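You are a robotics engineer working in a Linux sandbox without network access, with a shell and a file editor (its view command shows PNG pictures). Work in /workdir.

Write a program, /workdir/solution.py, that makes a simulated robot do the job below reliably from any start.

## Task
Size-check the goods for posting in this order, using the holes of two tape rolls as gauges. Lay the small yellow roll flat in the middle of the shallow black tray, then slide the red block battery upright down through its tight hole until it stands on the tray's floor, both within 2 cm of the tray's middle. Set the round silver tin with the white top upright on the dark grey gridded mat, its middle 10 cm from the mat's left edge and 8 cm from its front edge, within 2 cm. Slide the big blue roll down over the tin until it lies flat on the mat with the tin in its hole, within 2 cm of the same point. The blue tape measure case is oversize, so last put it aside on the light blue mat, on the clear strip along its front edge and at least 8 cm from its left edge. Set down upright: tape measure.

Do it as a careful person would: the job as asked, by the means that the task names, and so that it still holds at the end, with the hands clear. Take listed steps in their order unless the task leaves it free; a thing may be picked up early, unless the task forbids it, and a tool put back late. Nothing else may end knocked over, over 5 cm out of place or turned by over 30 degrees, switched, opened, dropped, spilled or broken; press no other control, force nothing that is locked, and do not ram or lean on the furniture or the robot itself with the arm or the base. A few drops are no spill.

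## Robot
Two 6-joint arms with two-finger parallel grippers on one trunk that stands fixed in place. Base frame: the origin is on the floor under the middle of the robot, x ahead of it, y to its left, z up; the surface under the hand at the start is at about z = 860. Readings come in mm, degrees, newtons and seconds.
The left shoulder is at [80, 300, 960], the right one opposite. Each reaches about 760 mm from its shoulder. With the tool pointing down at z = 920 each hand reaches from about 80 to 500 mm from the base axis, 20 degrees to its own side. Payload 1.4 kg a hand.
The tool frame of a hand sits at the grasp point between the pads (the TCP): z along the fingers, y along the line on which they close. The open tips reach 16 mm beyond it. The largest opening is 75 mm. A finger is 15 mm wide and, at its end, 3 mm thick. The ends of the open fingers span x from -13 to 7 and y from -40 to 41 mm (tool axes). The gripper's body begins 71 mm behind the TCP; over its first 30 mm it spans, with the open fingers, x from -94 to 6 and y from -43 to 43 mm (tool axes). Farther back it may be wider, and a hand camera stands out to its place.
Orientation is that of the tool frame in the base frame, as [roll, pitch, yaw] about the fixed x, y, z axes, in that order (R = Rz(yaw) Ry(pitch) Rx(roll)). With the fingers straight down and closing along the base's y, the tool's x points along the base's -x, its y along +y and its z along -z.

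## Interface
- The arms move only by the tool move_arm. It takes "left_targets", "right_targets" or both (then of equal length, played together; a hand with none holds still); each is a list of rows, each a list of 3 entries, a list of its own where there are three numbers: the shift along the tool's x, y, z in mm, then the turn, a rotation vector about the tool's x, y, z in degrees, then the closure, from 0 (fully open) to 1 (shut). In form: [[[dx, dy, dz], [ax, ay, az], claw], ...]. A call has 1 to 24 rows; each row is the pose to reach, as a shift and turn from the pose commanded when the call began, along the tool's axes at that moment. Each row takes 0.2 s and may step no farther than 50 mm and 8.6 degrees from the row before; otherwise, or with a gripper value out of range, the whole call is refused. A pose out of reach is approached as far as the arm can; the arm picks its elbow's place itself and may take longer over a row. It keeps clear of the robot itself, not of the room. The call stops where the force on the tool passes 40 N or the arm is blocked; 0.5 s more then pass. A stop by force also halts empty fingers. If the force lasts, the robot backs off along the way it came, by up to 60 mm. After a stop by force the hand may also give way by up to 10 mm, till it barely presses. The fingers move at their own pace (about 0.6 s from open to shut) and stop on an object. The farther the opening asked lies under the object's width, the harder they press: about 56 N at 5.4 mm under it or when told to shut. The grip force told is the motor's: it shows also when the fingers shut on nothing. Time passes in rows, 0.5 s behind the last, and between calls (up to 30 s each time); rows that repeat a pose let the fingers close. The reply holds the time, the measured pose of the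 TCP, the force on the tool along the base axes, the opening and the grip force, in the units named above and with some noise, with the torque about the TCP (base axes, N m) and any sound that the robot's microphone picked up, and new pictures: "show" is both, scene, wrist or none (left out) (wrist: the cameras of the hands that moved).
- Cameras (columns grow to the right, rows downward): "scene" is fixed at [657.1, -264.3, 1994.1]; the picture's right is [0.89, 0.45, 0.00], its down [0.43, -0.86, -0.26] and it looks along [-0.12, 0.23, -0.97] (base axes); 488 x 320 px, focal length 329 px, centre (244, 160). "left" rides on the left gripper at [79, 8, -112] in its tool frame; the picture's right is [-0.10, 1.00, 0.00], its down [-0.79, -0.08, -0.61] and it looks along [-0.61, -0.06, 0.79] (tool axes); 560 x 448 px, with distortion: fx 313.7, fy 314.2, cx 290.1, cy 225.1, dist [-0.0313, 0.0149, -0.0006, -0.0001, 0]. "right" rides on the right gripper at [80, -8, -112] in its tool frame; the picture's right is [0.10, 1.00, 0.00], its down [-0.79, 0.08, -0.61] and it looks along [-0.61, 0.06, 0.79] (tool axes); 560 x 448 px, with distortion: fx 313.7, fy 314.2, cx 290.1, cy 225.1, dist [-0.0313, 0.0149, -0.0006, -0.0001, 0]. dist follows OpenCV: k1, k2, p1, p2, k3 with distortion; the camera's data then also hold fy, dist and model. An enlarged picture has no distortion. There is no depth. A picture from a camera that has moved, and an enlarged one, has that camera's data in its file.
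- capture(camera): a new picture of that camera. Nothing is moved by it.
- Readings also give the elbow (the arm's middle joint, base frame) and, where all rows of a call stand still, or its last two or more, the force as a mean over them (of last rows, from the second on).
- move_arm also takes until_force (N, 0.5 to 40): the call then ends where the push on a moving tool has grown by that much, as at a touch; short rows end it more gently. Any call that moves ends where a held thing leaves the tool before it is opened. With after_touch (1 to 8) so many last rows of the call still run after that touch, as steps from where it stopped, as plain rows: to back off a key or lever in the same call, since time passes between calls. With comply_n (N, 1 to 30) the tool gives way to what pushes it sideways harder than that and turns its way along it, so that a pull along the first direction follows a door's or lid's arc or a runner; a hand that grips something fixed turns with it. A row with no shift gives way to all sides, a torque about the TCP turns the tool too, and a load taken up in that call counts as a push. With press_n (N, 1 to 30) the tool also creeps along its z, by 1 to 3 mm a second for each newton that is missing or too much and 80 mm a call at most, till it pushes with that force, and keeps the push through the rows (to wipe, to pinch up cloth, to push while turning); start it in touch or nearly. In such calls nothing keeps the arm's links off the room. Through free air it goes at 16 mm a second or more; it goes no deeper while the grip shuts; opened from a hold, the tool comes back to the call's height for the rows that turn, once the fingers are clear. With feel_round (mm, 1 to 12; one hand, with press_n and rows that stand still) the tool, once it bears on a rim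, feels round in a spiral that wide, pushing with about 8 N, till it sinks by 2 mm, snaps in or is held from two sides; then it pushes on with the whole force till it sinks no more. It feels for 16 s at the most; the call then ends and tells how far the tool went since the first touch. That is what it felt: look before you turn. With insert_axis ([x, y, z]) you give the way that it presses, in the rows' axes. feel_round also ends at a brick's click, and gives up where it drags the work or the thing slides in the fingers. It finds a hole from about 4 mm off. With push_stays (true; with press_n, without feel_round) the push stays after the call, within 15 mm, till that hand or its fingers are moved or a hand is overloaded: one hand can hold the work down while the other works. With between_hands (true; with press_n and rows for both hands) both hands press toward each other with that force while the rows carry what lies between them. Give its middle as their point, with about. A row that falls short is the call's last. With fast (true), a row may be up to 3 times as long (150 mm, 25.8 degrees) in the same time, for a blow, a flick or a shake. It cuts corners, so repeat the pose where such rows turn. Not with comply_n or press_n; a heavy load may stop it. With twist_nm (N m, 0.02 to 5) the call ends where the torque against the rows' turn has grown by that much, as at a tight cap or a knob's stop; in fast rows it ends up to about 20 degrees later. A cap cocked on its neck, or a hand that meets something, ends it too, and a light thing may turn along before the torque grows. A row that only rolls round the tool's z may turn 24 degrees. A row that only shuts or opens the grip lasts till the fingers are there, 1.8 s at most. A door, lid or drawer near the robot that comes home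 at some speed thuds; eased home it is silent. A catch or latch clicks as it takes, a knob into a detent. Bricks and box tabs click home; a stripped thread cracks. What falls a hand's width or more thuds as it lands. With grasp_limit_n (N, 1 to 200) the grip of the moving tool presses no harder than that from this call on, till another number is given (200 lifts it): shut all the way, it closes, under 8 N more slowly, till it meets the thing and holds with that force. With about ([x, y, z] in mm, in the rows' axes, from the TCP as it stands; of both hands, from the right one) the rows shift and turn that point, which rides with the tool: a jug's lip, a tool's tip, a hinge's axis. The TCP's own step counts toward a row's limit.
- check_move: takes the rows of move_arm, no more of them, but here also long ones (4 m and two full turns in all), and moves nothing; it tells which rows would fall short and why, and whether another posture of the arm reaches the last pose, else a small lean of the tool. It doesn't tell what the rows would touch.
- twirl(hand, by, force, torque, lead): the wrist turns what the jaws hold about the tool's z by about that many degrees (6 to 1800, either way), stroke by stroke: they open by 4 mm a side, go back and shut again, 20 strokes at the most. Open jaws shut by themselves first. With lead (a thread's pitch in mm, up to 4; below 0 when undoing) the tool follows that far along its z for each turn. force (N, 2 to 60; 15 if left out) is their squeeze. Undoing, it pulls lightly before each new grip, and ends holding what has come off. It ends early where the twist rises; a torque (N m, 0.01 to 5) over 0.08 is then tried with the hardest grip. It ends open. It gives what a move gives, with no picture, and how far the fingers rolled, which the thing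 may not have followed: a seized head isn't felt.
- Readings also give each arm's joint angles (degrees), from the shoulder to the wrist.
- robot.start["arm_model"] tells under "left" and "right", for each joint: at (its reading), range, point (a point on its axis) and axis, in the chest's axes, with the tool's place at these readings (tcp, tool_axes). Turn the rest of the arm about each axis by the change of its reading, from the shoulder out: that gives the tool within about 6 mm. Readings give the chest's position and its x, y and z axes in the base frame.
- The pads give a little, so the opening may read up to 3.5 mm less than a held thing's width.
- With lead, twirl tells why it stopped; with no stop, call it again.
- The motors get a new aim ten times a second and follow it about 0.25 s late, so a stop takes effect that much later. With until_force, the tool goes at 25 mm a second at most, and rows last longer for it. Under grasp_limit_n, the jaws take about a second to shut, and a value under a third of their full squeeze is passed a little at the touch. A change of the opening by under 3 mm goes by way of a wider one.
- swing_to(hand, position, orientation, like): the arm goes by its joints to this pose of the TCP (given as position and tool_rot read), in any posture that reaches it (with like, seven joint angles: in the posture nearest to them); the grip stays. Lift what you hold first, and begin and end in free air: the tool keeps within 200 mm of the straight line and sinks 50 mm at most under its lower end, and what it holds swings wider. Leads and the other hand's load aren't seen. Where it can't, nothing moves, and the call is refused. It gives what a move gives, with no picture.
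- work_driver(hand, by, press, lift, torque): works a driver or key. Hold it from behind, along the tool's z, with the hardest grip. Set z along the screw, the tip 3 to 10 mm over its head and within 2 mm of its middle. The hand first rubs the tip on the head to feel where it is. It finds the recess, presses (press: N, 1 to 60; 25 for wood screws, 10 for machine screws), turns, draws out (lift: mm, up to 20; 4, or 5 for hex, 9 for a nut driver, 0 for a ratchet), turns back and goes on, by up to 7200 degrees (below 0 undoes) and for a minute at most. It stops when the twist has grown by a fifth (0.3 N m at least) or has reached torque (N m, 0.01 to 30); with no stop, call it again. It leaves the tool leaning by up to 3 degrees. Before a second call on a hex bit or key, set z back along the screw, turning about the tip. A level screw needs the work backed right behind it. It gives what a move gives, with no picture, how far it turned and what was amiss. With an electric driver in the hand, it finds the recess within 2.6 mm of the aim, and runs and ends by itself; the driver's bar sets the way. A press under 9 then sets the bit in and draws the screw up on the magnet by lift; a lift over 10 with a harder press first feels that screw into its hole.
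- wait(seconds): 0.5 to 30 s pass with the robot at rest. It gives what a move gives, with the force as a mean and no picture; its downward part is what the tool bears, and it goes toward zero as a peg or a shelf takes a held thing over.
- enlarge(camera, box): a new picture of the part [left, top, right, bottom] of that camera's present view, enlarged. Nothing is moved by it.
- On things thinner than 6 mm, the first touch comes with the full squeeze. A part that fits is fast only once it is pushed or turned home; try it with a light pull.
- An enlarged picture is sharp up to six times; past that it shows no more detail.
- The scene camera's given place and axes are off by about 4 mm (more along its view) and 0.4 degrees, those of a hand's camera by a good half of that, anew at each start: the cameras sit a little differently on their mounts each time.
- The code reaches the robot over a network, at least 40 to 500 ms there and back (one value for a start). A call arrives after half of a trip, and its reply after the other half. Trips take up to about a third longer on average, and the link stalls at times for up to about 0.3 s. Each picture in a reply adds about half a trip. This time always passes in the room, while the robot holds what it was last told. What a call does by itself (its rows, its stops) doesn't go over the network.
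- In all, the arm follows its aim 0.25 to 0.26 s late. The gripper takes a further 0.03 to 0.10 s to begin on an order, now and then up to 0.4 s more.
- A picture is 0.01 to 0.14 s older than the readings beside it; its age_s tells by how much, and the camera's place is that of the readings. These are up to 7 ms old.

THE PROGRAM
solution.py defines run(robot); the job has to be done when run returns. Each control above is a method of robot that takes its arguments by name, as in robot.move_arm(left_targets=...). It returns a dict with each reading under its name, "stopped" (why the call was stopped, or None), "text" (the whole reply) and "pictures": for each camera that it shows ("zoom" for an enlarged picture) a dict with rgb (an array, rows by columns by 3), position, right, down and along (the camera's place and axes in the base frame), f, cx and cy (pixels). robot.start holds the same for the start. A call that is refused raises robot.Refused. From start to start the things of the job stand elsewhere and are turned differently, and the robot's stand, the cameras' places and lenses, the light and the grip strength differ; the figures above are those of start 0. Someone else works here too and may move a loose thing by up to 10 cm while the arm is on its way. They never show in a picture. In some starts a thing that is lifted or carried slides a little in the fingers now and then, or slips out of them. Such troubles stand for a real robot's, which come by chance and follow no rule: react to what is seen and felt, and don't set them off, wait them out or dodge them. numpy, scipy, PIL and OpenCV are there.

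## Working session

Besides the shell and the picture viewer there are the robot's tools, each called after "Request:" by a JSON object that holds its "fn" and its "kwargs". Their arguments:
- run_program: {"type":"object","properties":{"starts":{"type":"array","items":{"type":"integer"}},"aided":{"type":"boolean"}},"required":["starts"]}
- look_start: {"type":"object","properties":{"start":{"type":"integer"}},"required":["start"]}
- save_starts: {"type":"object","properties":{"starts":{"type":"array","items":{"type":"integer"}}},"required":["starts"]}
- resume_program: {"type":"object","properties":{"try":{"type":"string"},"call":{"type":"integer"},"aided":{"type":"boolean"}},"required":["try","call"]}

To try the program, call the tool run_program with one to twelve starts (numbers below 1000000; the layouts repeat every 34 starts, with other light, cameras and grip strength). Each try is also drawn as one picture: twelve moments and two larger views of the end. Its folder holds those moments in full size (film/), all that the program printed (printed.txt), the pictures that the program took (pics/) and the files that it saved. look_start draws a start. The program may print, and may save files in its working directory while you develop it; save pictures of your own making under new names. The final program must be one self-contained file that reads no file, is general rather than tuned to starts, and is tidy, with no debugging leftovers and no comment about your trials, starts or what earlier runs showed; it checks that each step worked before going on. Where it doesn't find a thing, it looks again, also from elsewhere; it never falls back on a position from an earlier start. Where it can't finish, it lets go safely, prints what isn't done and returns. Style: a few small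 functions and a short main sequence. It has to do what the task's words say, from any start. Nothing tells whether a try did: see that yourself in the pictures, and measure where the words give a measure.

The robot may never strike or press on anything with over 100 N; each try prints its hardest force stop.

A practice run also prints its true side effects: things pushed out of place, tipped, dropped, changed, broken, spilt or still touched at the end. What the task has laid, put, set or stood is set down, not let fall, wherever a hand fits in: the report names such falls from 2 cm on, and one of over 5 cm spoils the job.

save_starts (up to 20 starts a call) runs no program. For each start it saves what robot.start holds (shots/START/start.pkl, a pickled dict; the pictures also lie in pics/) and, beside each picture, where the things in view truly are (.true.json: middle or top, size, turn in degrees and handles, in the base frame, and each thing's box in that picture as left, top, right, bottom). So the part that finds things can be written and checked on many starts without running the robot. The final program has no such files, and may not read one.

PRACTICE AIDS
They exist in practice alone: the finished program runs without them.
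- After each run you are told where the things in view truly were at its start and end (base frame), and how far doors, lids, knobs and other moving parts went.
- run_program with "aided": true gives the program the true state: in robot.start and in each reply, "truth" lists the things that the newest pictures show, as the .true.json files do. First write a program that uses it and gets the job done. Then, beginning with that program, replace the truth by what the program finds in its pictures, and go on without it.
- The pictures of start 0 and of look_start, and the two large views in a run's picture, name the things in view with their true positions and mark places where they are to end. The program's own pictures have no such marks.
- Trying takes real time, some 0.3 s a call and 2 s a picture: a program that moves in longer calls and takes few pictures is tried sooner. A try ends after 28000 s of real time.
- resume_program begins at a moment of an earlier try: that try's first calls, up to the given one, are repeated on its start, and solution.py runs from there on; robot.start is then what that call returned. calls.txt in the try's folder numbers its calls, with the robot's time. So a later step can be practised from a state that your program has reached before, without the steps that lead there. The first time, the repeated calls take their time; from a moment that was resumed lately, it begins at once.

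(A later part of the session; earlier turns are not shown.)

```bash
cd /workdir; cat src/b_see.py
```

```text
# ---------------------------------------------------------------- things and their outlines

def colours(rgb):
    """For each kind of surface, how much each pixel of a white-balanced picture looks like it."""
    r, g, b = np.moveaxis(cv2.GaussianBlur(rgb, (0, 0), 0.7) + 4, -1, 0)
    rg, gb, br = (r - g) / (r + g), (g - b) / (g + b), (b - r) / (b + r)

    def over(value, low, high):
        return np.clip((value - low) / (high - low), 0, 1)

    azure = over(-rg, 0.28, 0.42) * over(b, 60, 110)
    cool = over(br, -0.24, -0.12)
    return {"red": over(rg, 0.2, 0.42),
            "yellow": over(gb, 0.3, 0.52) * over(rg, -0.02, 0.03) * over(-rg, -0.3, -0.22),
            "blue": over(br, 0.1, 0.28) * (1 - azure),
            "white": cool * over(np.minimum(r, b), 105, 160),
            "dark": np.maximum(over(br, -0.29, -0.19) * over(-g, -135, -100), over(-g, -60, -38)) * (1 - azure),
            "azure": azure,
            "wood": (1 - cool) * over(-gb, -0.45, -0.33) * over(-rg, -0.28, -0.2) * over(rg, 0, 0.04)}


class Thing:
    """A thing's shape, the height at which it is gripped, and the pose of the middle of its foot as last seen."""

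    def __init__(self, name, colour, body, radius, grip=0, wall=np.inf, face=None):
        self.name, self.colour, self.body, self.radius, self.grip, self.wall = name, colour, body, radius, grip, wall
        self.face = body if face is None else face
        self.size = np.ptp(body, axis=0)
        self.is_round = self.size[0] < 2 * radius + 1
        self.symmetry = 90 if self.size[0] < 50 else 180
        self.by_wall = self.size[1] > 70
        self.opening = 46 if self.by_wall else 75
        self.release = wall + 8 if self.by_wall else min(self.size[1] + 22, 75)
        self.mate = None
        self.p, self.R = None, np.eye(3)

    def held_width(self, width):
        return width > 8

    def points(self):
        return self.body @ self.R.T + self.p

    def distance(self, points):
        local = (points - self.p) @ self.R
        corner = np.abs(local[:, :2]) - self.size[:2] / 2 + self.radius
        outside = np.hypot(*np.maximum(corner, 0).T) + np.minimum(corner.max(1), 0) - self.radius
        return np.max([outside, -outside - self.wall, local[:, 2] - self.size[2]], axis=0)


def outline(camera, points, p, R):
    """Evenly spread points of a convex shape that lie on its outline, and the outward directions there."""
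    pixels = camera.project(points @ R.T + p)
    a = cv2.convexHull(pixels.astype(np.float32), returnPoints=False)[:, 0]
    b = np.roll(a, -1)
    sides = pixels[b] - pixels[a]
    lengths = np.linalg.norm(sides, axis=1) + 1e-9
    ends = np.cumsum(lengths)
    along = (np.arange(120) + 0.5) / 120 * ends[-1]
    i = np.searchsorted(ends, along)
    rest = ((ends[i] - along) / lengths[i])[:, None]
    return points[a[i]] * rest + points[b[i]] * (1 - rest), sides[i, ::-1] * [1, -1] / lengths[i, None]


def edges_near(camera, image, pixels, normals, reach):
    """How far along each normal the colour ends, whether it does, and whether that place is in view."""
    steps = np.arange(-reach - 3, reach + 4)
    lines = pixels[:, None] + normals[:, None] * steps[:, None]
    free = ndimage.minimum_filter1d(sample(camera.free, lines), 7, axis=1)[:, 3:-3] > 0.99
    drop = ndimage.correlate1d(sample(image, lines), [0.2, 0.35, 0.45, 0, -0.45, -0.35, -0.2], axis=1)[:, 3:-3] * free
    steps = steps[3:-3]
    best = np.argmax(drop * (1 - 0.4 * np.abs(steps) / reach), axis=1)
    peak = drop[np.arange(len(best)), best]
    weights = np.clip(drop - 0.5 * peak[:, None], 0, 1) * (np.abs(steps - steps[best, None]) <= 3) + 1e-9
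    return (weights * steps).sum(1) / weights.sum(1), peak > 0.3, free[:, reach]


def fit_outline(camera, image, points, p, R, spread, reaches=(10, 6, 3, 2, 2), axes=np.eye(3)):
    """Moves a shape onto the edges of its colour; spread tells how far it may shift and turn along the axes.

    Returns the pose and the share of the visible outline that lies on such edges.
    """
    scale = camera.f[0] / np.linalg.norm(p - camera.p)
    spread = np.append(spread, 0.5)
    x = np.zeros(7)

    def pose(x):
        return p + axes @ (x * spread)[:3], turn(axes @ (x * spread)[3:6]) @ R

    def project(x, local):
        at, Rx = pose(x)
        return camera.project(local @ Rx.T + at)

    for reach in reaches:
        local, normals = outline(camera, points, *pose(x))
        pixels = project(x, local)
        off, found, visible = edges_near(camera, image, pixels, normals, int(reach * scale) + 2)
        if (found & visible).sum() < 20:
            return p, R, 0.0
        J = np.column_stack([((project(x + e, local) - pixels) * normals).sum(1) * 100 for e in np.eye(7)[:6] / 100]
                            + [np.full(len(off), spread[6])])
        off, step = off - x[6] * spread[6], np.zeros(7)
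        for soft in (reach, reach / 2, reach / 4):
            weights = (found & visible) / (1 + ((off - J @ step) / (soft * scale)) ** 2) ** 2 / 4
            step = np.linalg.solve(J.T * weights @ J + np.eye(7), J.T * weights @ off - x)
        x += step
    miss = np.abs(off - J @ step)[visible] / (0.5 + 0.015 * np.ptp(points, axis=0).max()) / max(scale, 1.5)
    return *pose(x), float(np.sum(found[visible] / (1 + miss ** 4)) / max(visible.sum(), 50))


def blobs(camera, image, thing, level):
    """Places on a level where a patch of the thing's colour and about its size is seen."""
    _, _, stats, middles = cv2.connectedComponentsWithStats(grown((image > 0.5) & camera.free, -1).astype(np.uint8))
    for area, middle in zip(stats[1:, cv2.CC_STAT_AREA], middles[1:]):
        p = camera.on_level(camera.rays(middle), level + thing.face[:, 2].mean())
        p[2] = level
        if area > 80 and 0.2 < area / (camera.covered(thing.face + p).sum() + 1) < 2.2:
            yield p


def find(camera, thing, level_at, within=np.inf):
    """Looks for a standing thing, where it last was and else wherever its colour shows; notes its pose."""
    image = colours(camera.rgb)[thing.colour]
    spread = [15, 15, 0, 0, 0, 0 if thing.is_round else 20]

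    def fitted(p, R):
        for _ in range(2):
            p, R, score = fit_outline(camera, image, thing.face, np.append(p[:2], level_at(p)), R, spread)
        inside = camera.covered(thing.face @ R.T + p) & camera.free
        return score * min(1, image[inside].sum() / (0.4 * inside.sum() + 1)), p, R

    fits = [] if thing.p is None else [fitted(thing.p, turn(bearing(thing.R[:, 0]) * UP))]
    if not fits or fits[0][0] < 0.8:
        fits += [fitted(p, turn(yaw * UP)) for p in blobs(camera, image, thing, BENCH)
                 if thing.p is None or apart(p, thing.p) < within
                 for yaw in ([0] if thing.is_round else range(0, 180, 45))]
    score, p, R = max(fits, key=lambda fit: fit[0], default=(0, None, None))
    trace("find", thing.name, score, p, R, camera, thing)
    if score > 0.5:
        thing.p, thing.R = p, R
    return score > 0.5


# ---------------------------------------------------------------- the bench from above

def top_view(robot, box=(NEAR + 60, FAR - 60, RIGHT + 90, LEFT - 90)):
    """Joins enlarged scene pictures of a part of the bench into a top view with a pixel per mm."""
    scene = Camera(robot.capture(camera="scene")["pictures"]["scene"])
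    x, y, z = scene.p
    view = Camera({"rgb": np.zeros((FAR - NEAR, LEFT - RIGHT, 3)), "position": scene.p, "right": [0, -1, 0],
                   "down": [-1, 0, 0], "along": [0, 0, -1], "f": z - BENCH, "cx": LEFT - y, "cy": FAR - x})
    ground = view.on_level(view.rays(view.pixels()), BENCH)
    wanted = scene.project(ground[((ground[..., :2] > box[::2]) & (ground[..., :2] < box[1::2])).all(-1)])
    full = np.array(scene.free.shape[::-1])
    low, high = np.clip(wanted.min(0), 0, full), np.clip(wanted.max(0), 0, full)
    tile = full * min(scene.f[0] / (z - BENCH) * 0.92, 0.5)
    counts = np.maximum(np.ceil((high - low - 4) / (tile - 4)), 1).astype(int)
    starts = [np.linspace(a, b - t, n) if n > 1 else [(a + b - t) / 2] for a, b, t, n in zip(low, high, tile, counts)]
    corners = [np.clip([u, v], 0, full - tile - 0.01) for u in starts[0] for v in starts[1]]
    cameras = [Camera(robot.enlarge(camera="scene", box=[*c.tolist(), *(c + tile).tolist()])["pictures"]["zoom"])
               for c in corners if ((wanted > c) & (wanted < c + tile)).all(1).any()]
    total = np.zeros(view.free.shape)
    for camera in [scene] + cameras:
        pixels = camera.project(ground)
        border = np.minimum(pixels, np.array(camera.free.shape[::-1]) - 1 - pixels).min(-1)
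        weight = np.clip(border, 0, 8) * (1e-4 if camera is scene else 1)
        view.rgb += sample(camera.rgb, pixels) * weight[..., None]
        total += weight
    view.rgb /= np.maximum(total, 1e-9)[..., None]
    view.free = total > 0
    return view


def front_corners(view, mask, level):
    """The front left and front right corners of a mat, and its directions to the back and to the right."""
    count, labels, stats, _ = cv2.connectedComponentsWithStats(grown(grown(mask, -7), 7).astype(np.uint8))
    if count < 2 or stats[1:, cv2.CC_STAT_AREA].max() < 15000:
        raise Trouble("a mat is not in view")
    mat = labels == 1 + np.argmax(stats[1:, cv2.CC_STAT_AREA])
    columns = np.flatnonzero(mat.any(0))
    front = len(mat) - 0.5 - np.argmax(mat[::-1, columns], axis=0)
    half = len(columns) // 2
    slope = np.median((front[-half:] - front[:half]) / (columns[-half:] - columns[:half]))
    offset = np.median(front - slope * columns)
    rows = np.flatnonzero(mat.any(1))[-110:-25]
    sides = np.argmax(mat[rows], axis=1) - 0.5, mat.shape[1] - 0.5 - np.argmax(mat[rows, ::-1], axis=1)
    ends = [np.median(side + slope * (rows - offset - slope * side)) for side in sides]
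    left, right = (view.on_level(view.rays(np.array([u, offset + slope * u])), level) for u in ends)
    across = (right - left) / apart(left, right)
    return left, right, np.cross(UP, across), across


class Bench:
    """The first top view with its mats and clutter, and the things of the job."""

    def __init__(self, robot):
        self.robot = robot
        self.tray = Thing("tray", "dark", prism(150, 110, 8, (0, 22)), 8, wall=4)
        self.yellow = Thing("yellow roll", "yellow", prism(62, 62, 31, (0, 19)), 31, grip=15, wall=14)
        self.battery = Thing("battery", "red", prism(26.5, 17.5, 2, (0, 45.5)), 2, grip=36)
        self.tin = Thing("tin", "white", prism(60, 60, 30, (0, 23)), 30, grip=15.5, face=prism(55.5, 55.5, 27.75, (23,)))
        self.blue = Thing("blue roll", "blue", prism(112, 112, 56, (0, 25)), 56, grip=22, wall=18)
        self.case = Thing("tape measure", "dark", case_points(), 8, grip=42)
        self.battery.mate, self.blue.mate = self.yellow, self.tin
        self.things = [self.tray, self.yellow, self.battery, self.tin, self.blue, self.case]
        self.view = view = top_view(robot)
        ground = view.on_level(view.rays(view.pixels()), BENCH)
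        self.gain = (WOOD / np.median(view.rgb[view.free & (np.abs(ground[..., 0] - 460) < 90)], axis=0)).astype(np.float32)
        view.rgb *= self.gain
        kinds = {name: image > 0.5 for name, image in colours(view.rgb).items()}
        grey = colours(cv2.medianBlur(view.rgb, 5))["dark"] > 0.5
        self.blue_mat = front_corners(view, grown(grown(kinds["azure"], 2), -2), BLUE_MAT)
        ahead = (ground - self.blue_mat[0]) @ self.blue_mat[2]
        self.grey_mat = front_corners(view, grown(grown(grey | kinds["azure"], 2), -2) & (ahead > -60), GREY_MAT)
        on_grey, on_blue = (view.covered(np.array([a, b, a + 450 * back, b + 450 * back]))
                            for a, b, back, _ in (self.grey_mat, self.blue_mat))
        self.levels = np.select([on_blue, on_grey], [BLUE_MAT, GREY_MAT], BENCH)
        plain = np.select([on_blue, on_grey], [kinds["azure"], grey], kinds["wood"])
        plain = grown(grown(plain, 3), -3) & view.free
        clutter = ~plain & view.free & (ahead > -130)
        self.flat = grown(plain, -3)
        for thing in self.things:
            if find(view, thing, self.level_at):
                self.flat &= ~view.covered(thing.points(), 5)
                clutter &= ~view.covered(thing.points(), 12)
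        clutter = grown(grown(clutter, -1), 1)
        self.clutter = [(ndimage.distance_transform_edt(~(clutter & part)), top)
                        for part, top in ((on_blue, BLUE_MAT + 55), (~on_blue, BENCH + 20))]

    def cell(self, points):
        """The top view's row and column under each point."""
        rows = np.clip(FAR - points[..., 0], 0, FAR - NEAR - 1).astype(int)
        return rows, np.clip(LEFT - points[..., 1], 0, LEFT - RIGHT - 1).astype(int)

    def level_at(self, p):
        tray = self.tray
        if tray.p is not None and (np.abs((p - tray.p) @ tray.R)[:2] < tray.size[:2] / 2).all():
            return TRAY_FLOOR
        return self.levels[self.cell(p)]

    def room(self, points, ignored):
        """The least distance from some points to the clutter and to all things that are not ignored."""
        cells = self.cell(points)
        return min([np.maximum(distance[cells], points[:, 2] - top).min() for distance, top in self.clutter]
                   + [thing.distance(points).min() for thing in self.things if thing not in ignored and thing.p is not None])

    def survey(self):
        """Looks for all things with the scene camera; returns those that it does not see."""
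        view = top_view(self.robot)
        view.rgb *= self.gain
        return [thing for thing in self.things if not find(view, thing, self.level_at, within=200)]


# ---------------------------------------------------------------- where a hand's camera truly is

def texture(rgb, mask):
    """The fine pattern of a picture, free of its lighting."""
    grey, mask = np.log(rgb.mean(-1) + 12), mask.astype(np.float32)
    fine, coarse = (cv2.GaussianBlur(grey * mask, (0, 0), s) / (cv2.GaussianBlur(mask, (0, 0), s) + 1e-4) for s in (1.3, 6))
    detail = (fine - coarse) * mask
    return detail / (np.abs(detail) + 0.04)


def expected_picture(camera, bench):
    """The flat parts of the bench as this camera should see them: colours, mask and 3-D points."""
    rays = camera.rays(camera.pixels())
    points = camera.on_level(rays, bench.levels[bench.cell(camera.on_level(rays, GREY_MAT))][..., None])
    pixels = bench.view.project(points)
    flat = (sample(bench.flat, pixels) > 0.99) & (rays[..., 2] < -0.17 * np.linalg.norm(rays, axis=-1))
    return sample(bench.view.rgb, pixels), flat, points


def match_patches(camera, bench, reach, stride, half=18):
    """Bench points, and the pixels at which the picture shows their surroundings."""
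    expected, flat, points = expected_picture(camera, bench)
    wanted, seen = texture(expected, flat), np.pad(texture(camera.rgb, camera.free), reach)
    usable = cv2.blur((flat & camera.free).astype(np.float32), (2 * half + 1,) * 2) > 0.8
    pairs = []
    for v in range(half, flat.shape[0] - half, stride):
        for u in range(half, flat.shape[1] - half, stride):
            if not usable[v, u]:
                continue
            window = seen[v - half:v + half + 1 + 2 * reach, u - half:u + half + 1 + 2 * reach]
            c = cv2.matchTemplate(window, wanted[v - half:v + half + 1, u - half:u + half + 1], cv2.TM_CCOEFF_NORMED)
            _, top, _, (a, b) = cv2.minMaxLoc(c)
            if top > 0.5 and 0 < min(a, b) and max(a, b) < 2 * reach:
                du, dv = ((hi - lo) / 2 / (2 * top - hi - lo + 1e-6) for lo, hi in (c[b, a - 1:a + 2:2], c[b - 1:b + 2:2, a]))
                pairs.append([*points[v, u], u + a + du - reach, v + b + dv - reach])
    return np.reshape(pairs, (-1, 5))


def locate(camera, bench, spread, reach):
    """The camera moved to where its picture fits the bench, or None."""
    random = np.random.default_rng(0)
    prior = np.diag(1 / np.repeat(spread, 3) ** 2)
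    x = np.zeros(6)

    def moved(x):
        return camera.placed(camera.p + x[:3], turn(x[3:]) @ camera.R)

    for reach, stride in ((reach, 20), (8, 14), (4, 14)):
        pairs = match_patches(moved(x), bench, reach, stride)
        if len(pairs) < 12:
            return None

        def misses(x):
            return moved(x).project(pairs[:, :3]) - pairs[:, 3:]

        miss = misses(x)
        J = np.dstack([misses(x + e) - miss for e in np.eye(6) / 10]) * 10
        trios = [random.choice(len(pairs), 3, replace=False) for _ in range(300)]
        guesses = [np.linalg.solve(np.einsum("nai,naj", J[i], J[i]) + prior, -np.einsum("nai,na", J[i], miss[i]) - prior @ x)
                   for i in trios]
        x = x + max(guesses, key=lambda g: np.exp(-((miss + J @ g) ** 2).sum(1) / 12).sum() - (x + g) @ prior @ (x + g) / 4)
        for soft in (3, 3, 2, 2, 1, 1, 1):
            miss = misses(x)
            weighted = J / (1 + (miss ** 2).sum(1) / soft ** 2)[:, None, None] ** 2
            x = x - np.linalg.solve(np.einsum("nai,naj", weighted, J) + prior, np.einsum("nai,na", weighted, miss) + prior @ x)
    agreeing = (np.linalg.norm(misses(x), axis=1) < 1.5).sum()
    trace("locate", agreeing, len(pairs), x)
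    return moved(x) if agreeing >= max(20, 0.35 * len(pairs)) else None
```

```bash
cd /workdir; cat src/c_hand.py; cat dev.py
```

```text
# ---------------------------------------------------------------- the arms

class Arm:
    """An arm's joints. Its tool's true pose lies off the read one by a shift and a twist."""

    JOINTS = [0, 1, 3, 4, 5, 6]
    PLAY = np.array([0.2, 0.62, 0.42, 0.38, 0.28, 0.22])
    LEAD = np.array([1.0, 3.0, 2.0, 1.5, 1.5, 2.0])

    def __init__(self, robot, side):
        model, chest = robot.start["arm_model"][side], np.array(robot.start["chest position"])
        self.robot, self.side = robot, side
        self.zero, limits, self.axes, pivots = (np.array(model[key])[self.JOINTS] for key in ("at", "range", "axis", "point"))
        self.low, self.high = limits[:, 0] + [3, 3, 12, 3, 10, 3], limits[:, 1] - [3, 3, 3, 2, 10, 3]
        self.pivots, self.tcp = chest + pivots, chest + model["tcp"]
        self.tool = Rotation.from_matrix(np.transpose(model["tool_axes"])).as_matrix()
        self.shift, self.twist = np.zeros(3), np.eye(3)
        self.note(robot.start)
        self.sent, self.slack, self.claw = self.q, np.zeros(6), 0.0

    def note(self, reply):
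        self.width = reply[f"{self.side}_width"]
        self.read = (np.array(reply[f"{self.side}_position"]),
                     Rotation.from_euler("xyz", reply[f"{self.side}_tool_rot"], degrees=True).as_matrix())
        self.q = self.solve(*self.read, np.array(reply[f"{self.side}_joint angles"])[self.JOINTS], leeway=12)[0]

    def pose(self):
        return self.read[0] + self.shift, self.read[1] @ self.twist

    def forward(self, q):
        """The tool's read pose at these joint angles, and its Jacobian."""
        R, t, pivots, axes = np.eye(3), np.zeros(3), [], []
        for pivot, axis, angle in zip(self.pivots, self.axes, q - self.zero):
            pivots.append(R @ pivot + t)
            axes.append(R @ axis)
            R = R @ turn(axis * angle)
            t = pivots[-1] - R @ pivot
        p = R @ self.tcp + t
        return p, R @ self.tool, np.hstack([np.cross(axes, p - pivots), 200 * np.array(axes)]).T

    def solve(self, p, R, q, leeway=0):
        """The joint angles nearest to a read pose, and by how much they miss it."""
        for _ in range(20):
            at, axes, J = self.forward(q)
            miss = np.append(p - at, 200 * np.radians(turn_of(R @ axes.T)))
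            step = np.degrees(np.linalg.solve(J.T @ J + 25 * np.eye(6), J.T @ miss))
            last, q = q, np.clip(q + step / max(1, np.abs(step).max() / 25), self.low - leeway, self.high + leeway)
            if np.abs(q - last).max() < 0.01:
                break
        return q, np.linalg.norm(miss)

    def joints_for(self, p, R, q):
        return self.solve(p - self.shift, R @ self.twist.T, q)

    def send(self, commands, **options):
        """Plays commanded joint angles as rows."""
        p0, R0, _ = self.forward(self.sent)
        rows = [[((p - p0) @ R0).tolist(), turn_of(R0.T @ R).tolist(), self.claw] for p, R, _ in map(self.forward, commands)]
        reply = self.robot.move_arm(**{f"{self.side}_targets": rows}, **options)
        self.note(reply)
        self.sent = commands[-1]
        if reply["stopped"]:
            self.sent, self.slack = self.q, np.zeros(6)
            raise Trouble(f"the {self.side} arm was stopped: {reply['stopped']}")
        return reply

    def follow(self, poses):
        """Moves through true poses, leading each joint by its sag and by its play in the way that it turns."""
        q, sag, commands = self.q, self.sent - self.q - self.slack, [self.sent]
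        for pose in poses:
            last, q = q, self.joints_for(*pose, q)[0]
            self.slack = np.clip(self.slack + self.LEAD * (q - last), -self.PLAY, self.PLAY)
            (p0, R0, _), (p1, R1, _) = self.forward(commands[-1]), self.forward(q + sag + self.slack)
            rows = max(np.linalg.norm(p1 - p0) / 40, np.linalg.norm(turn_of(R0.T @ R1)) / 7)
            commands += list(np.linspace(commands[-1], q + sag + self.slack, int(rows) + 2)[1:])
        commands += commands[-1:] * (len(commands) > 3)
        for i in range(1, len(commands), 24):
            self.send(commands[i:i + 24])
        self.slack = np.clip(self.slack + q - self.q, -self.PLAY, self.PLAY)
        trace("follow", self, poses[-1])

    def arc(self, start, end, step=24):
        """Poses between two poses, swinging round the shoulder."""
        def polar(p, R):
            way = bearing(p - self.pivots[0])
            heading, tilt = angles_of(R)
            lean = turn_of(aim(heading, tilt).T @ R)
            return np.array([apart(p, self.pivots[0]), way, p[2], wrap(heading - way), tilt, *lean])

        a, b = polar(*start), polar(*end)
        length = max(np.linalg.norm(end[0] - start[0]) / step, np.abs(b - a)[[1, 3, 4]].max() / min(4.5, step / 3))
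        return [(turn(way * UP)[:, 0] * radius + [*self.pivots[0][:2], z], aim(way + heading, tilt) @ turn(lean))
                for radius, way, z, heading, tilt, *lean in np.linspace(a, b, int(length) + 2)[1:]]

    def move(self, p, R, step=24):
        self.follow(self.arc(self.pose(), (p, R), step))

    def settle(self, p, R, within):
        for moves in range(6):
            at, axes = self.pose()
            if apart(at, p) < within and abs(at[2] - p[2]) < within + 1 and np.linalg.norm(turn_of(axes.T @ R)) < 1.2:
                return
            if moves > 1 and np.linalg.norm(at - p) > 9:
                raise Trouble(f"the {self.side} hand is held up")
            self.move(p, R, 10)

    def rise(self, by):
        p, R = self.pose()
        self.move(p + by * UP, R, 10)

    def jaws(self, opening):
        self.claw = float(np.clip(1 - opening / 75, 0, 1))
        self.send([self.sent] * 4)


class Hand(Arm):
    """An arm with its camera and its load. A hold is the pose of a thing in the tool frame."""

    def __init__(self, robot, side):
        super().__init__(robot, side)
        self.bench = self.load = self.hold = None
        self.fixed, self.gain = False, np.ones(3, np.float32)

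    def mounted(self, shot):
        """A picture of the hand's camera at the tool's true pose, with the fingers masked."""
        camera, (p, R) = Camera(shot), self.pose()
        to_true = R @ self.read[1].T
        camera = camera.placed(p + to_true @ (camera.p - self.read[0]), to_true @ camera.R)
        for side in (1, -1):
            camera.free &= ~camera.covered(finger_points(self.width, side) @ R.T + p, camera.f[0] / 35)
        camera.free[max(0, int(camera.centre[1] + camera.f[1] / 3)):] = False
        return camera

    def look(self):
        """A picture from the hand. Matching it to the bench tells the tool's true pose."""
        shot = self.send([self.sent] * 2, show="wrist")["pictures"][self.side]
        camera, (p, R) = self.mounted(shot), self.pose()
        if self.load:
            camera.free &= ~camera.covered(self.load_points(p, R), 12)
        fix = self.fixed and locate(camera, self.bench, (4, 1.5), 26) or locate(camera, self.bench, (10, 3), 48)
        if fix:
            change = fix.R @ camera.R.T
            self.shift, self.twist = fix.p + change @ (p - camera.p) - self.read[0], self.read[1].T @ change @ R
            camera, self.fixed = fix, True
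        expected, flat, _ = expected_picture(camera, self.bench)
        flat &= camera.free
        if flat.sum() > 500:
            self.gain = np.median(expected[flat] / (camera.rgb[flat] + 1), axis=0)
        camera = self.mounted(shot)
        camera.rgb *= self.gain
        trace("look", self, camera, fix)
        return camera

    def close_up(self, camera, points):
        """An enlarged picture of what the last one shows around some points."""
        pixels, full = camera.project(points), np.array(camera.free.shape[::-1])
        size = full * np.clip(((np.ptp(pixels, axis=0) + 60) / full).max(), 0.2, 0.95)
        corner = np.clip((pixels.min(0) + pixels.max(0) - size) / 2, 0, full - size - 0.01)
        reply = self.robot.enlarge(camera=self.side, box=[*corner.tolist(), *(corner + size).tolist()])
        camera = self.mounted(reply["pictures"]["zoom"])
        camera.rgb *= self.gain
        return camera

    def load_points(self, p, R):
        return (self.load.body @ self.hold[1].T + self.hold[0]) @ R.T + p

    def room(self, p, R):
        """The least distance between the hand or its load and anything on the bench."""
        points = hand_points(self.width) @ R.T + p
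        return self.bench.room(np.vstack([points, self.load_points(p, R)]) if self.load else points, [self.load])

    def travel(self, p, R):
        """Goes to a pose, rising on the way as far as is needed to clear everything."""
        start, step = self.pose(), 12 if self.load else 24
        margin = min(9 if self.load else 25, self.room(*start), self.room(p, R)) - 1
        for z in np.arange(min(start[0][2], p[2]), 1060, 4):
            a, b = (np.append(at[:2], max(z, at[2])) for at in (start[0], p))
            if all(self.room(*pose) > margin for pose in self.arc((a, start[1]), (b, R), 12)):
                break
        trace("travel", self, margin, a, b)
        if a[2] > start[0][2]:
            self.settle(a, start[1], 4)
        down = self.arc((b, R), (p, R), step) if b[2] > p[2] else []
        self.follow(self.arc(self.pose(), (b, R), step) + down)

    def park(self):
        """Swings the arm out to its side, clear of the scene camera's view."""
        sign = 1 if self.side == "left" else -1
        if self.pose()[0][0] > 250:
            (self.travel if self.bench else self.move)(np.array([400, sign * 300, 1000]), aim(0, 10))
            self.move(np.array([150, sign * 600, 1000]), aim(sign * 72, 10), 32)

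    def strain(self, p, R):
        """How awkward a pose is for the arm; infinite out of reach."""
        straight = np.array([bearing(p - self.pivots[0]), 50, 70, 30, 90, 0])
        q, miss = self.joints_for(p, R, straight)
        tight = np.maximum(np.maximum(self.low + [10, 10, 22, 10, 25, 10] - q, q - self.high + [10, 10, 10, 6, 25, 10]), 0)
        return np.inf if miss > 1 else 0.2 * (tight ** 2).sum() + 0.05 * abs(q[5])


# ================================================================ development recorder
import pickle, time, traceback
np.set_printoptions(suppress=True, precision=1, linewidth=170)
LOG, TXT, STATE = [], [], {"n": 0, "truth": {}, "k": 0}
NAMES = {"yellow roll": "insulating tape", "battery": "block battery", "tin": "alcohol pad tin", "blue roll": "masking tape",
         "tape measure": "tape measure", "tray": "antistatic tray"}


def say(*a):
    TXT.append("%4d " % STATE["n"] + " ".join(str(x) for x in a))


def true_foot(name):
    t = STATE["truth"].get(NAMES[name])
    return None if t is None else (np.array([*t["centre"][:2], t["foot_top_z"][0]]), t["yaw"], t["tilt"])


def draw(camera, shapes, tag):
    im = np.clip(camera.rgb, 0, 255).astype(np.uint8)[:, :, ::-1].copy()
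    im[~camera.free] = im[~camera.free] // 2 + np.uint8([60, 0, 60])
    U = None
    for pts, p, R in shapes:
        U = camera.project(outline(camera, pts, p, R)[0] @ R.T + p)
        for u in U[::2]:
            cv2.circle(im, tuple(np.round(np.clip(u, -999, 9999) * 16).astype(int).tolist()), 12, (0, 255, 0), -1, cv2.LINE_AA, 4)
    if im.shape[1] > 1000 and U is not None:
        c = np.clip(U.mean(0), [140, 112], [im.shape[1] - 140, im.shape[0] - 112]).astype(int)
        im = cv2.resize(im[c[1] - 112:c[1] + 112, c[0] - 140:c[0] + 140], None, fx=2, fy=2)
    cv2.putText(im, "%d %s" % (STATE["n"], tag), (5, im.shape[0] - 10), 0, 0.7, (255, 255, 255), 2)
    STATE["k"] += 1
    cv2.imwrite("d%03d_%03d.jpg" % (STATE["n"], STATE["k"]), im)


def trace(kind, *a):
    if kind == "find":
        name, score, p, R, camera, thing = a
        t = true_foot(name)
        if camera.free.shape[1] > 1000 and thing.p is not None and p is not None and apart(p, thing.p) < 1 and score > 0.6:
            return
        say("find", name, "%.2f" % score, p, None if R is None else round(bearing(R[:, 0])),
            *(() if t is None or p is None else ("map-true", p - t[0], "yaw", t[1], "tilt", t[2])))
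        draw(camera, [] if p is None else [(thing.face, p, R)], "%s %.2f" % (name, score))
    elif kind == "locate":
        say("  locate", a[0], "/", a[1], a[2])
    elif kind == "follow":
        h, (p, R) = a
        P, Q = h.pose()
        say("    at", P, np.array(angles_of(Q)), "err", P - p, turn_of(Q @ R.T), "F", STATE["reply"][h.side + "_contact_force"], "w", h.width, "J3 %.0f" % h.q[2])
    elif kind == "look":
        h, camera, fix = a
        say("look", h.side, "fix" if fix else "NOFIX", "shift", h.shift, "twist", turn_of(h.twist))
        LOG.append(("look", STATE["n"], dict(side=h.side, pose=h.pose(), cam=(camera.p, camera.R), hold=h.hold, load=h.load and h.load.name, width=h.width, fix=bool(fix), truth=dict(STATE["truth"]))))
        if h.load:
            p, R = h.pose()
            t = true_foot(h.load.name)
            foot = p + R @ h.hold[0]
            say("  load foot", foot, *(() if t is None else ("map-true", foot - t[0], "tilt", t[2])))
            draw(camera, [(h.load.face, foot, R @ h.hold[1])], "held")
    elif kind == "hold":
        say("hold", a[0].hold[0], "up", a[0].hold[1][:, 2] * 57.3, "width", a[0].width)
    elif kind == "travel":
        h, margin, A, B = a
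        if h.load:
            say("travel margin %.0f" % margin, "foot height %.0f" % (max(A[2], B[2]) + (h.pose()[1] @ h.hold[0])[2] - 860))
    elif kind == "down":
        say("down", *["%.1f" % x for x in a[1:]])
    elif kind == "fit":
        name, camera, pts, p, R, score = a
        t = true_foot(name)
        say("fit", name, "%.2f" % score, p, "lean", R[:2, 2] * 57.3, *(() if t is None else ("map-true", p - t[0], "tilt", t[2])))
        draw(camera, [(pts, p, R)], "fit %s %.2f" % (name, score))
    else:
        say(kind, *a)


class Recorder:
    def __init__(self, robot):
        self.robot, self.start, self.Refused = robot, robot.start, robot.Refused
        self.keep("start", {}, robot.start)

    def keep(self, name, kw, r):
        for t in r.get("truth") or []:
            if "centre" in t:
                STATE["truth"][t["name"]] = t
        if "clock" in r:
            STATE["reply"] = r
        if r.get("stopped") or "sound" in r["text"] or "hear" in r["text"]:
            say("STOP", r.get("stopped"), "|", [l for l in r["text"].split("\n") if not l.startswith(("left", "right", "chest"))])
        LOG.append((name, STATE["n"], kw, r))

    def __getattr__(self, name):
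        def call(**kw):
            STATE["n"] += 1
            r = getattr(self.robot, name)(**kw)
            self.keep(name, kw, r)
            return r
        return call


_run, _print = run, print


def print(*a):
    say("PRINT", *a)
    _print(STATE["n"], *a)


def run(robot):
    t0 = time.process_time()
    try:
        _run(Recorder(robot))
    except Exception:
        print(traceback.format_exc()[-900:])
    _print("calls", STATE["n"], "clock", STATE["reply"]["clock"], "cpu %.0f" % (time.process_time() - t0))
    open("trace.txt", "w").write("\n".join(TXT) + "\n")
    pickle.dump(LOG, open("log.pkl", "wb"))
```

```bash
cd /workdir; cat src/d_job.py
```

```text
# ---------------------------------------------------------------- picking up and setting down

def tool_pose(hold, foot, heading):
    """The tool's pose that has a held thing standing upright at a place."""
    level = hold[1].T
    R = turn((heading - angles_of(level)[0]) * UP) @ level
    return foot - R @ hold[0], R


def planned_holds(thing):
    """Holds with level jaws: across the thing, or on either wall of a roll that is too wide for them."""
    sides = np.array([1, -1]) * (thing.radius - thing.wall / 2) if thing.by_wall else [0]
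    return [(8 * UP - np.array([0, side, thing.grip]) @ aim(0, tilt), aim(0, tilt).T)
            for tilt in range(10, 61 if thing.grip > 30 else 56, 5) for side in sides]


def best_spot(hand, thing, hold, spots, placing):
    """Of several (cost, foot, heading), the one that is easiest to reach with room to spare: cost and tool pose."""
    best = (np.inf, None, None)
    points, load = hand_points(thing.release if placing else thing.opening), thing.body @ hold[1].T + hold[0]
    for cost, foot, heading in sorted(spots, key=lambda spot: spot[0]):
        p, R = tool_pose(hold, foot, heading)
        room = hand.bench.room(points @ R.T + p, [thing, placing and thing.mate])
        if placing:
            room = min(room, hand.bench.room(load @ R.T + p, [thing, thing.mate]) + 7)
        cost += max(15 - room, 0) ** 2
        if room > 2 and cost < best[0]:
            cost += max(hand.strain(p, R), hand.strain(p + 35 * UP, R))
            best = min(best, (cost, p, R), key=lambda choice: choice[0])
    return best


def any_heading(hand, foot):
    way = bearing(foot - hand.pivots[0])
    return [(abs(off) / 10, foot, way + off) for off in range(-105, 106, 15)]


def plan_grip(hands, thing, spots):
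    """The hand, hold and heading that suit both the thing's place and one of the spots, or None."""
    plans = []
    for hand in hands:
        starts = any_heading(hand, thing.p)
        if not thing.is_round:
            starts = [(off % 180 / 9, thing.p, bearing(thing.R[:, 0]) + off) for off in range(0, 360, thing.symmetry)]
        for hold in planned_holds(thing):
            cost, _, R = best_spot(hand, thing, hold, starts, placing=False)
            if cost < np.inf:
                heading, tilt = angles_of(R)
                cost += best_spot(hand, thing, hold, spots(hand), placing=True)[0] + 0.02 * (tilt - 20) ** 2
                plans.append((cost, hand, hold, heading))
    trace("plan", thing.name, [(c.round(), k.side[0], round(angles_of(h[1].T)[1]), round(a)) for c, k, h, a in sorted(plans, key=lambda plan: plan[0])[:3]])
    cost, *plan = min(plans, key=lambda plan: plan[0], default=[np.inf])
    return plan if cost < np.inf else None


def pick_up(hand, thing, hold, heading):
    hand.jaws(thing.opening)
    above = (thing.size[2] - thing.grip + 30) * UP
    p, R = tool_pose(hold, thing.p, heading)
    hand.travel(p + above + 10 * UP - 10 * turn(heading * UP)[:, 0], aim(heading, min(angles_of(R)[1], 35)))
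    place, yaw = thing.p, bearing(thing.R[:, 0])
    seen = find(hand.look(), thing, hand.bench.level_at, within=130)
    turned = wrap(bearing(thing.R[:, 0]) - yaw, 180)
    if not seen or apart(place, thing.p) > 12 or abs(turned) > 15:
        raise Trouble(f"the {thing.name} is not where it was")
    p, R = tool_pose(hold, thing.p, heading + turned)
    hand.settle(p + above - 8 * UP, R, 3)
    hand.look()
    hand.settle(p + above - 12 * UP, R, 2)
    hand.settle(p, R, 2)
    hand.jaws(0)
    if not thing.held_width(hand.width):
        raise Trouble(f"the {thing.name} was missed")
    hand.load, hand.hold = thing, hold
    find(hand.look(), thing, hand.bench.level_at, within=15)
    p, R = hand.pose()
    hand.hold = (thing.p - p) @ R, R.T @ thing.R
    trace("hold", hand)
    hand.settle(p + 20 * UP, R, 4)


def check_hold(hand, camera, level=None):
    """Measures how the load has slid in the fingers; level is that of its foot, if it bears on something."""
    thing, (p, R) = hand.load, hand.pose()
    camera = hand.close_up(camera, hand.load_points(p, R))
    axes = turn(angles_of(R)[0] * UP)
    grip, thing_R = p + R @ (hand.hold[0] + hand.hold[1][:, 2] * thing.grip), R @ hand.hold[1]
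    spread = [1.5, 0.7, 5, 1, 5, 0.7]
    if level is not None:
        ray = grip - camera.p
        grip, spread = grip + ray * (level + thing.grip - grip[2]) / ray[2], [4, 0.7, 0.2, 1, 2, 0.7]
    points = thing.face - thing.grip * UP
    grip, thing_R, score = fit_outline(camera, colours(camera.rgb)[thing.colour], points, grip, thing_R, spread, axes=axes)
    trace("fit", thing.name, camera, thing.face, grip - thing_R[:, 2] * thing.grip, thing_R, score)
    if score > 0.5:
        hand.hold = (grip - thing_R[:, 2] * thing.grip - p) @ R, R.T @ thing_R


def lower(hand, p, R):
    """Lets the load down in short steps, true over its place, till it bears; returns its height over that place."""
    stalls = 0
    while stalls < 3 and hand.pose()[0][2] > p[2] - 15:
        z = hand.pose()[0][2]
        hand.follow([(np.append(p[:2], z - 3), R)])
        stalls = stalls + 1 if z - hand.pose()[0][2] < 1.2 else 0
    return hand.pose()[0][2] - p[2]


def let_go(hand):
    thing, (p, R) = hand.load, hand.pose()
    hand.follow([(p + 4 * UP, R)])
    hand.load = None
    thing.p, thing.R = p + R @ hand.hold[0], turn(bearing((R @ hand.hold[1])[:, 0]) * UP)
    hand.jaws(thing.release)
    hand.move(p + (thing.size[2] - thing.grip + 35) * UP, R, 8)


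def fit_on_mate(hand, heading):
    """Slides the battery into its roll, or the roll over its tin, with a new look after each touch of the rim."""
    thing, mate, level = hand.load, hand.load.mate, None
    for _ in range(6):
        for gap, within in ((5, 1.5), (3.5, 0.7)):
            camera = hand.look()
            check_hold(hand, camera, level)
            if not thing.by_wall:
                camera.free &= ~camera.covered(hand.load_points(*hand.pose()), 4)
                find(camera, mate, hand.bench.level_at, within=60)
            p, R = tool_pose(hand.hold, mate.p, heading)
            if thing.by_wall:
                p += 3 * R[:, 1] * -np.sign(hand.hold[0][1])
            if level is not None:
                hand.rise(6)
            hand.settle(p + (mate.size[2] + gap) * UP, R, within)
            level = None
        height = lower(hand, p, R)
        trace("down", hand, height)
        if height < 6:
            return
        if height > mate.size[2] - 5:
            level = mate.p[2] + mate.size[2]
        else:
            hand.rise(mate.size[2] + 8 - height)
    raise Trouble(f"the {thing.name} does not go down")


def set_down(hand, spots):
    thing = hand.load
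    _, p, R = best_spot(hand, thing, hand.hold, spots, placing=True)
    if p is None:
        raise Trouble(f"the place of the {thing.name} is out of reach")
    if thing.mate and apart(p + R @ hand.hold[0], thing.mate.p) < 1:
        hand.travel(p + (thing.mate.size[2] + 11) * UP, R)
        fit_on_mate(hand, angles_of(R)[0])
    else:
        hand.travel(p + 18 * UP, R)
        hand.look()
        hand.settle(p + 8 * UP, R, 2.5)
        height = lower(hand, p, R)
        trace("down", hand, height)
    trace("look", hand, hand.look(), None)
    let_go(hand)


def recover(hand):
    """Gets the hand clear after a trouble."""
    if hand.load and hand.width > 8:
        hand.rise(15)
        set_down(hand, free_spots(hand, hand.load))
        return
    if hand.load:
        p, R = hand.pose()
        hand.load.p, hand.load = p + R @ hand.hold[0], None
    elif hand.width > 8:
        hand.jaws(min(hand.width + 15, 75))
    hand.rise(45)


# ---------------------------------------------------------------- the job

def free_spots(hand, thing):
    """Places on the bare bench near a thing's last one."""
    feet = [thing.p + [x, y, 0] for x in (0, -40, -80, -120) for y in (-60, -30, 0, 30, 60)]
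    return [(apart(foot, thing.p) / 5, np.append(foot[:2], BENCH), bearing(foot - hand.pivots[0]))
            for foot in feet if hand.bench.level_at(foot) == BENCH and hand.bench.flat[hand.bench.cell(foot - [40, 0, 0])]]


def strip_spots(bench):
    left, right, back, across = bench.blue_mat
    along = bearing(-across)
    return [(1.5 * off + (70 - margin) / 5, right - margin * across + (26 + off / 5) * back, along - off)
            for off in range(0, 46, 5) for margin in (43, 55, 70)]


def on_strip(bench, p):
    left, right, back, across = bench.blue_mat
    return 14 < (p - right) @ back < 46 and (p - left) @ across > 115 and (right - p) @ across > 30


def do_step(hands, thing, spots, is_done):
    bench = hands[0].bench
    for _ in range(8):
        if thing not in bench.unseen and is_done():
            return True
        plan = plan_grip(hands, thing, spots)
        places = spots if plan else lambda hand: free_spots(hand, thing)
        plan = plan or plan_grip(hands, thing, places)
        if not plan:
            return False
        hand = plan[0]
        try:
            pick_up(hand, thing, *plan[1:])
            set_down(hand, places(hand))
        except Trouble as trouble:
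            print(trouble)
            recover(hand)
        hand.park()
        bench.unseen = bench.survey()
    return False


def run(robot):
    hands = [Hand(robot, "left"), Hand(robot, "right")]
    for hand in hands:
        hand.park()
    bench = hands[0].bench = hands[1].bench = Bench(robot)
    bench.unseen = []
    tray, yellow, battery, tin, blue, case = bench.things
    corner, _, back, across = bench.grey_mat
    point = corner + 100 * across + 80 * back
    steps = [(yellow, lambda hand: any_heading(hand, np.append(tray.p[:2], TRAY_FLOOR)), lambda: apart(yellow.p, tray.p) < 9),
             (battery, lambda hand: any_heading(hand, yellow.p), lambda: apart(battery.p, yellow.p) < 5),
             (tin, lambda hand: any_heading(hand, point), lambda: apart(tin.p, point) < 8),
             (blue, lambda hand: any_heading(hand, tin.p), lambda: apart(blue.p, tin.p) < 11),
             (case, lambda hand: strip_spots(bench), lambda: on_strip(bench, case.p))]
    for thing, spots, is_done in steps:
        if not do_step(hands, thing, spots, is_done):
            print("not done:", thing.name)
            return
    print("done")
```

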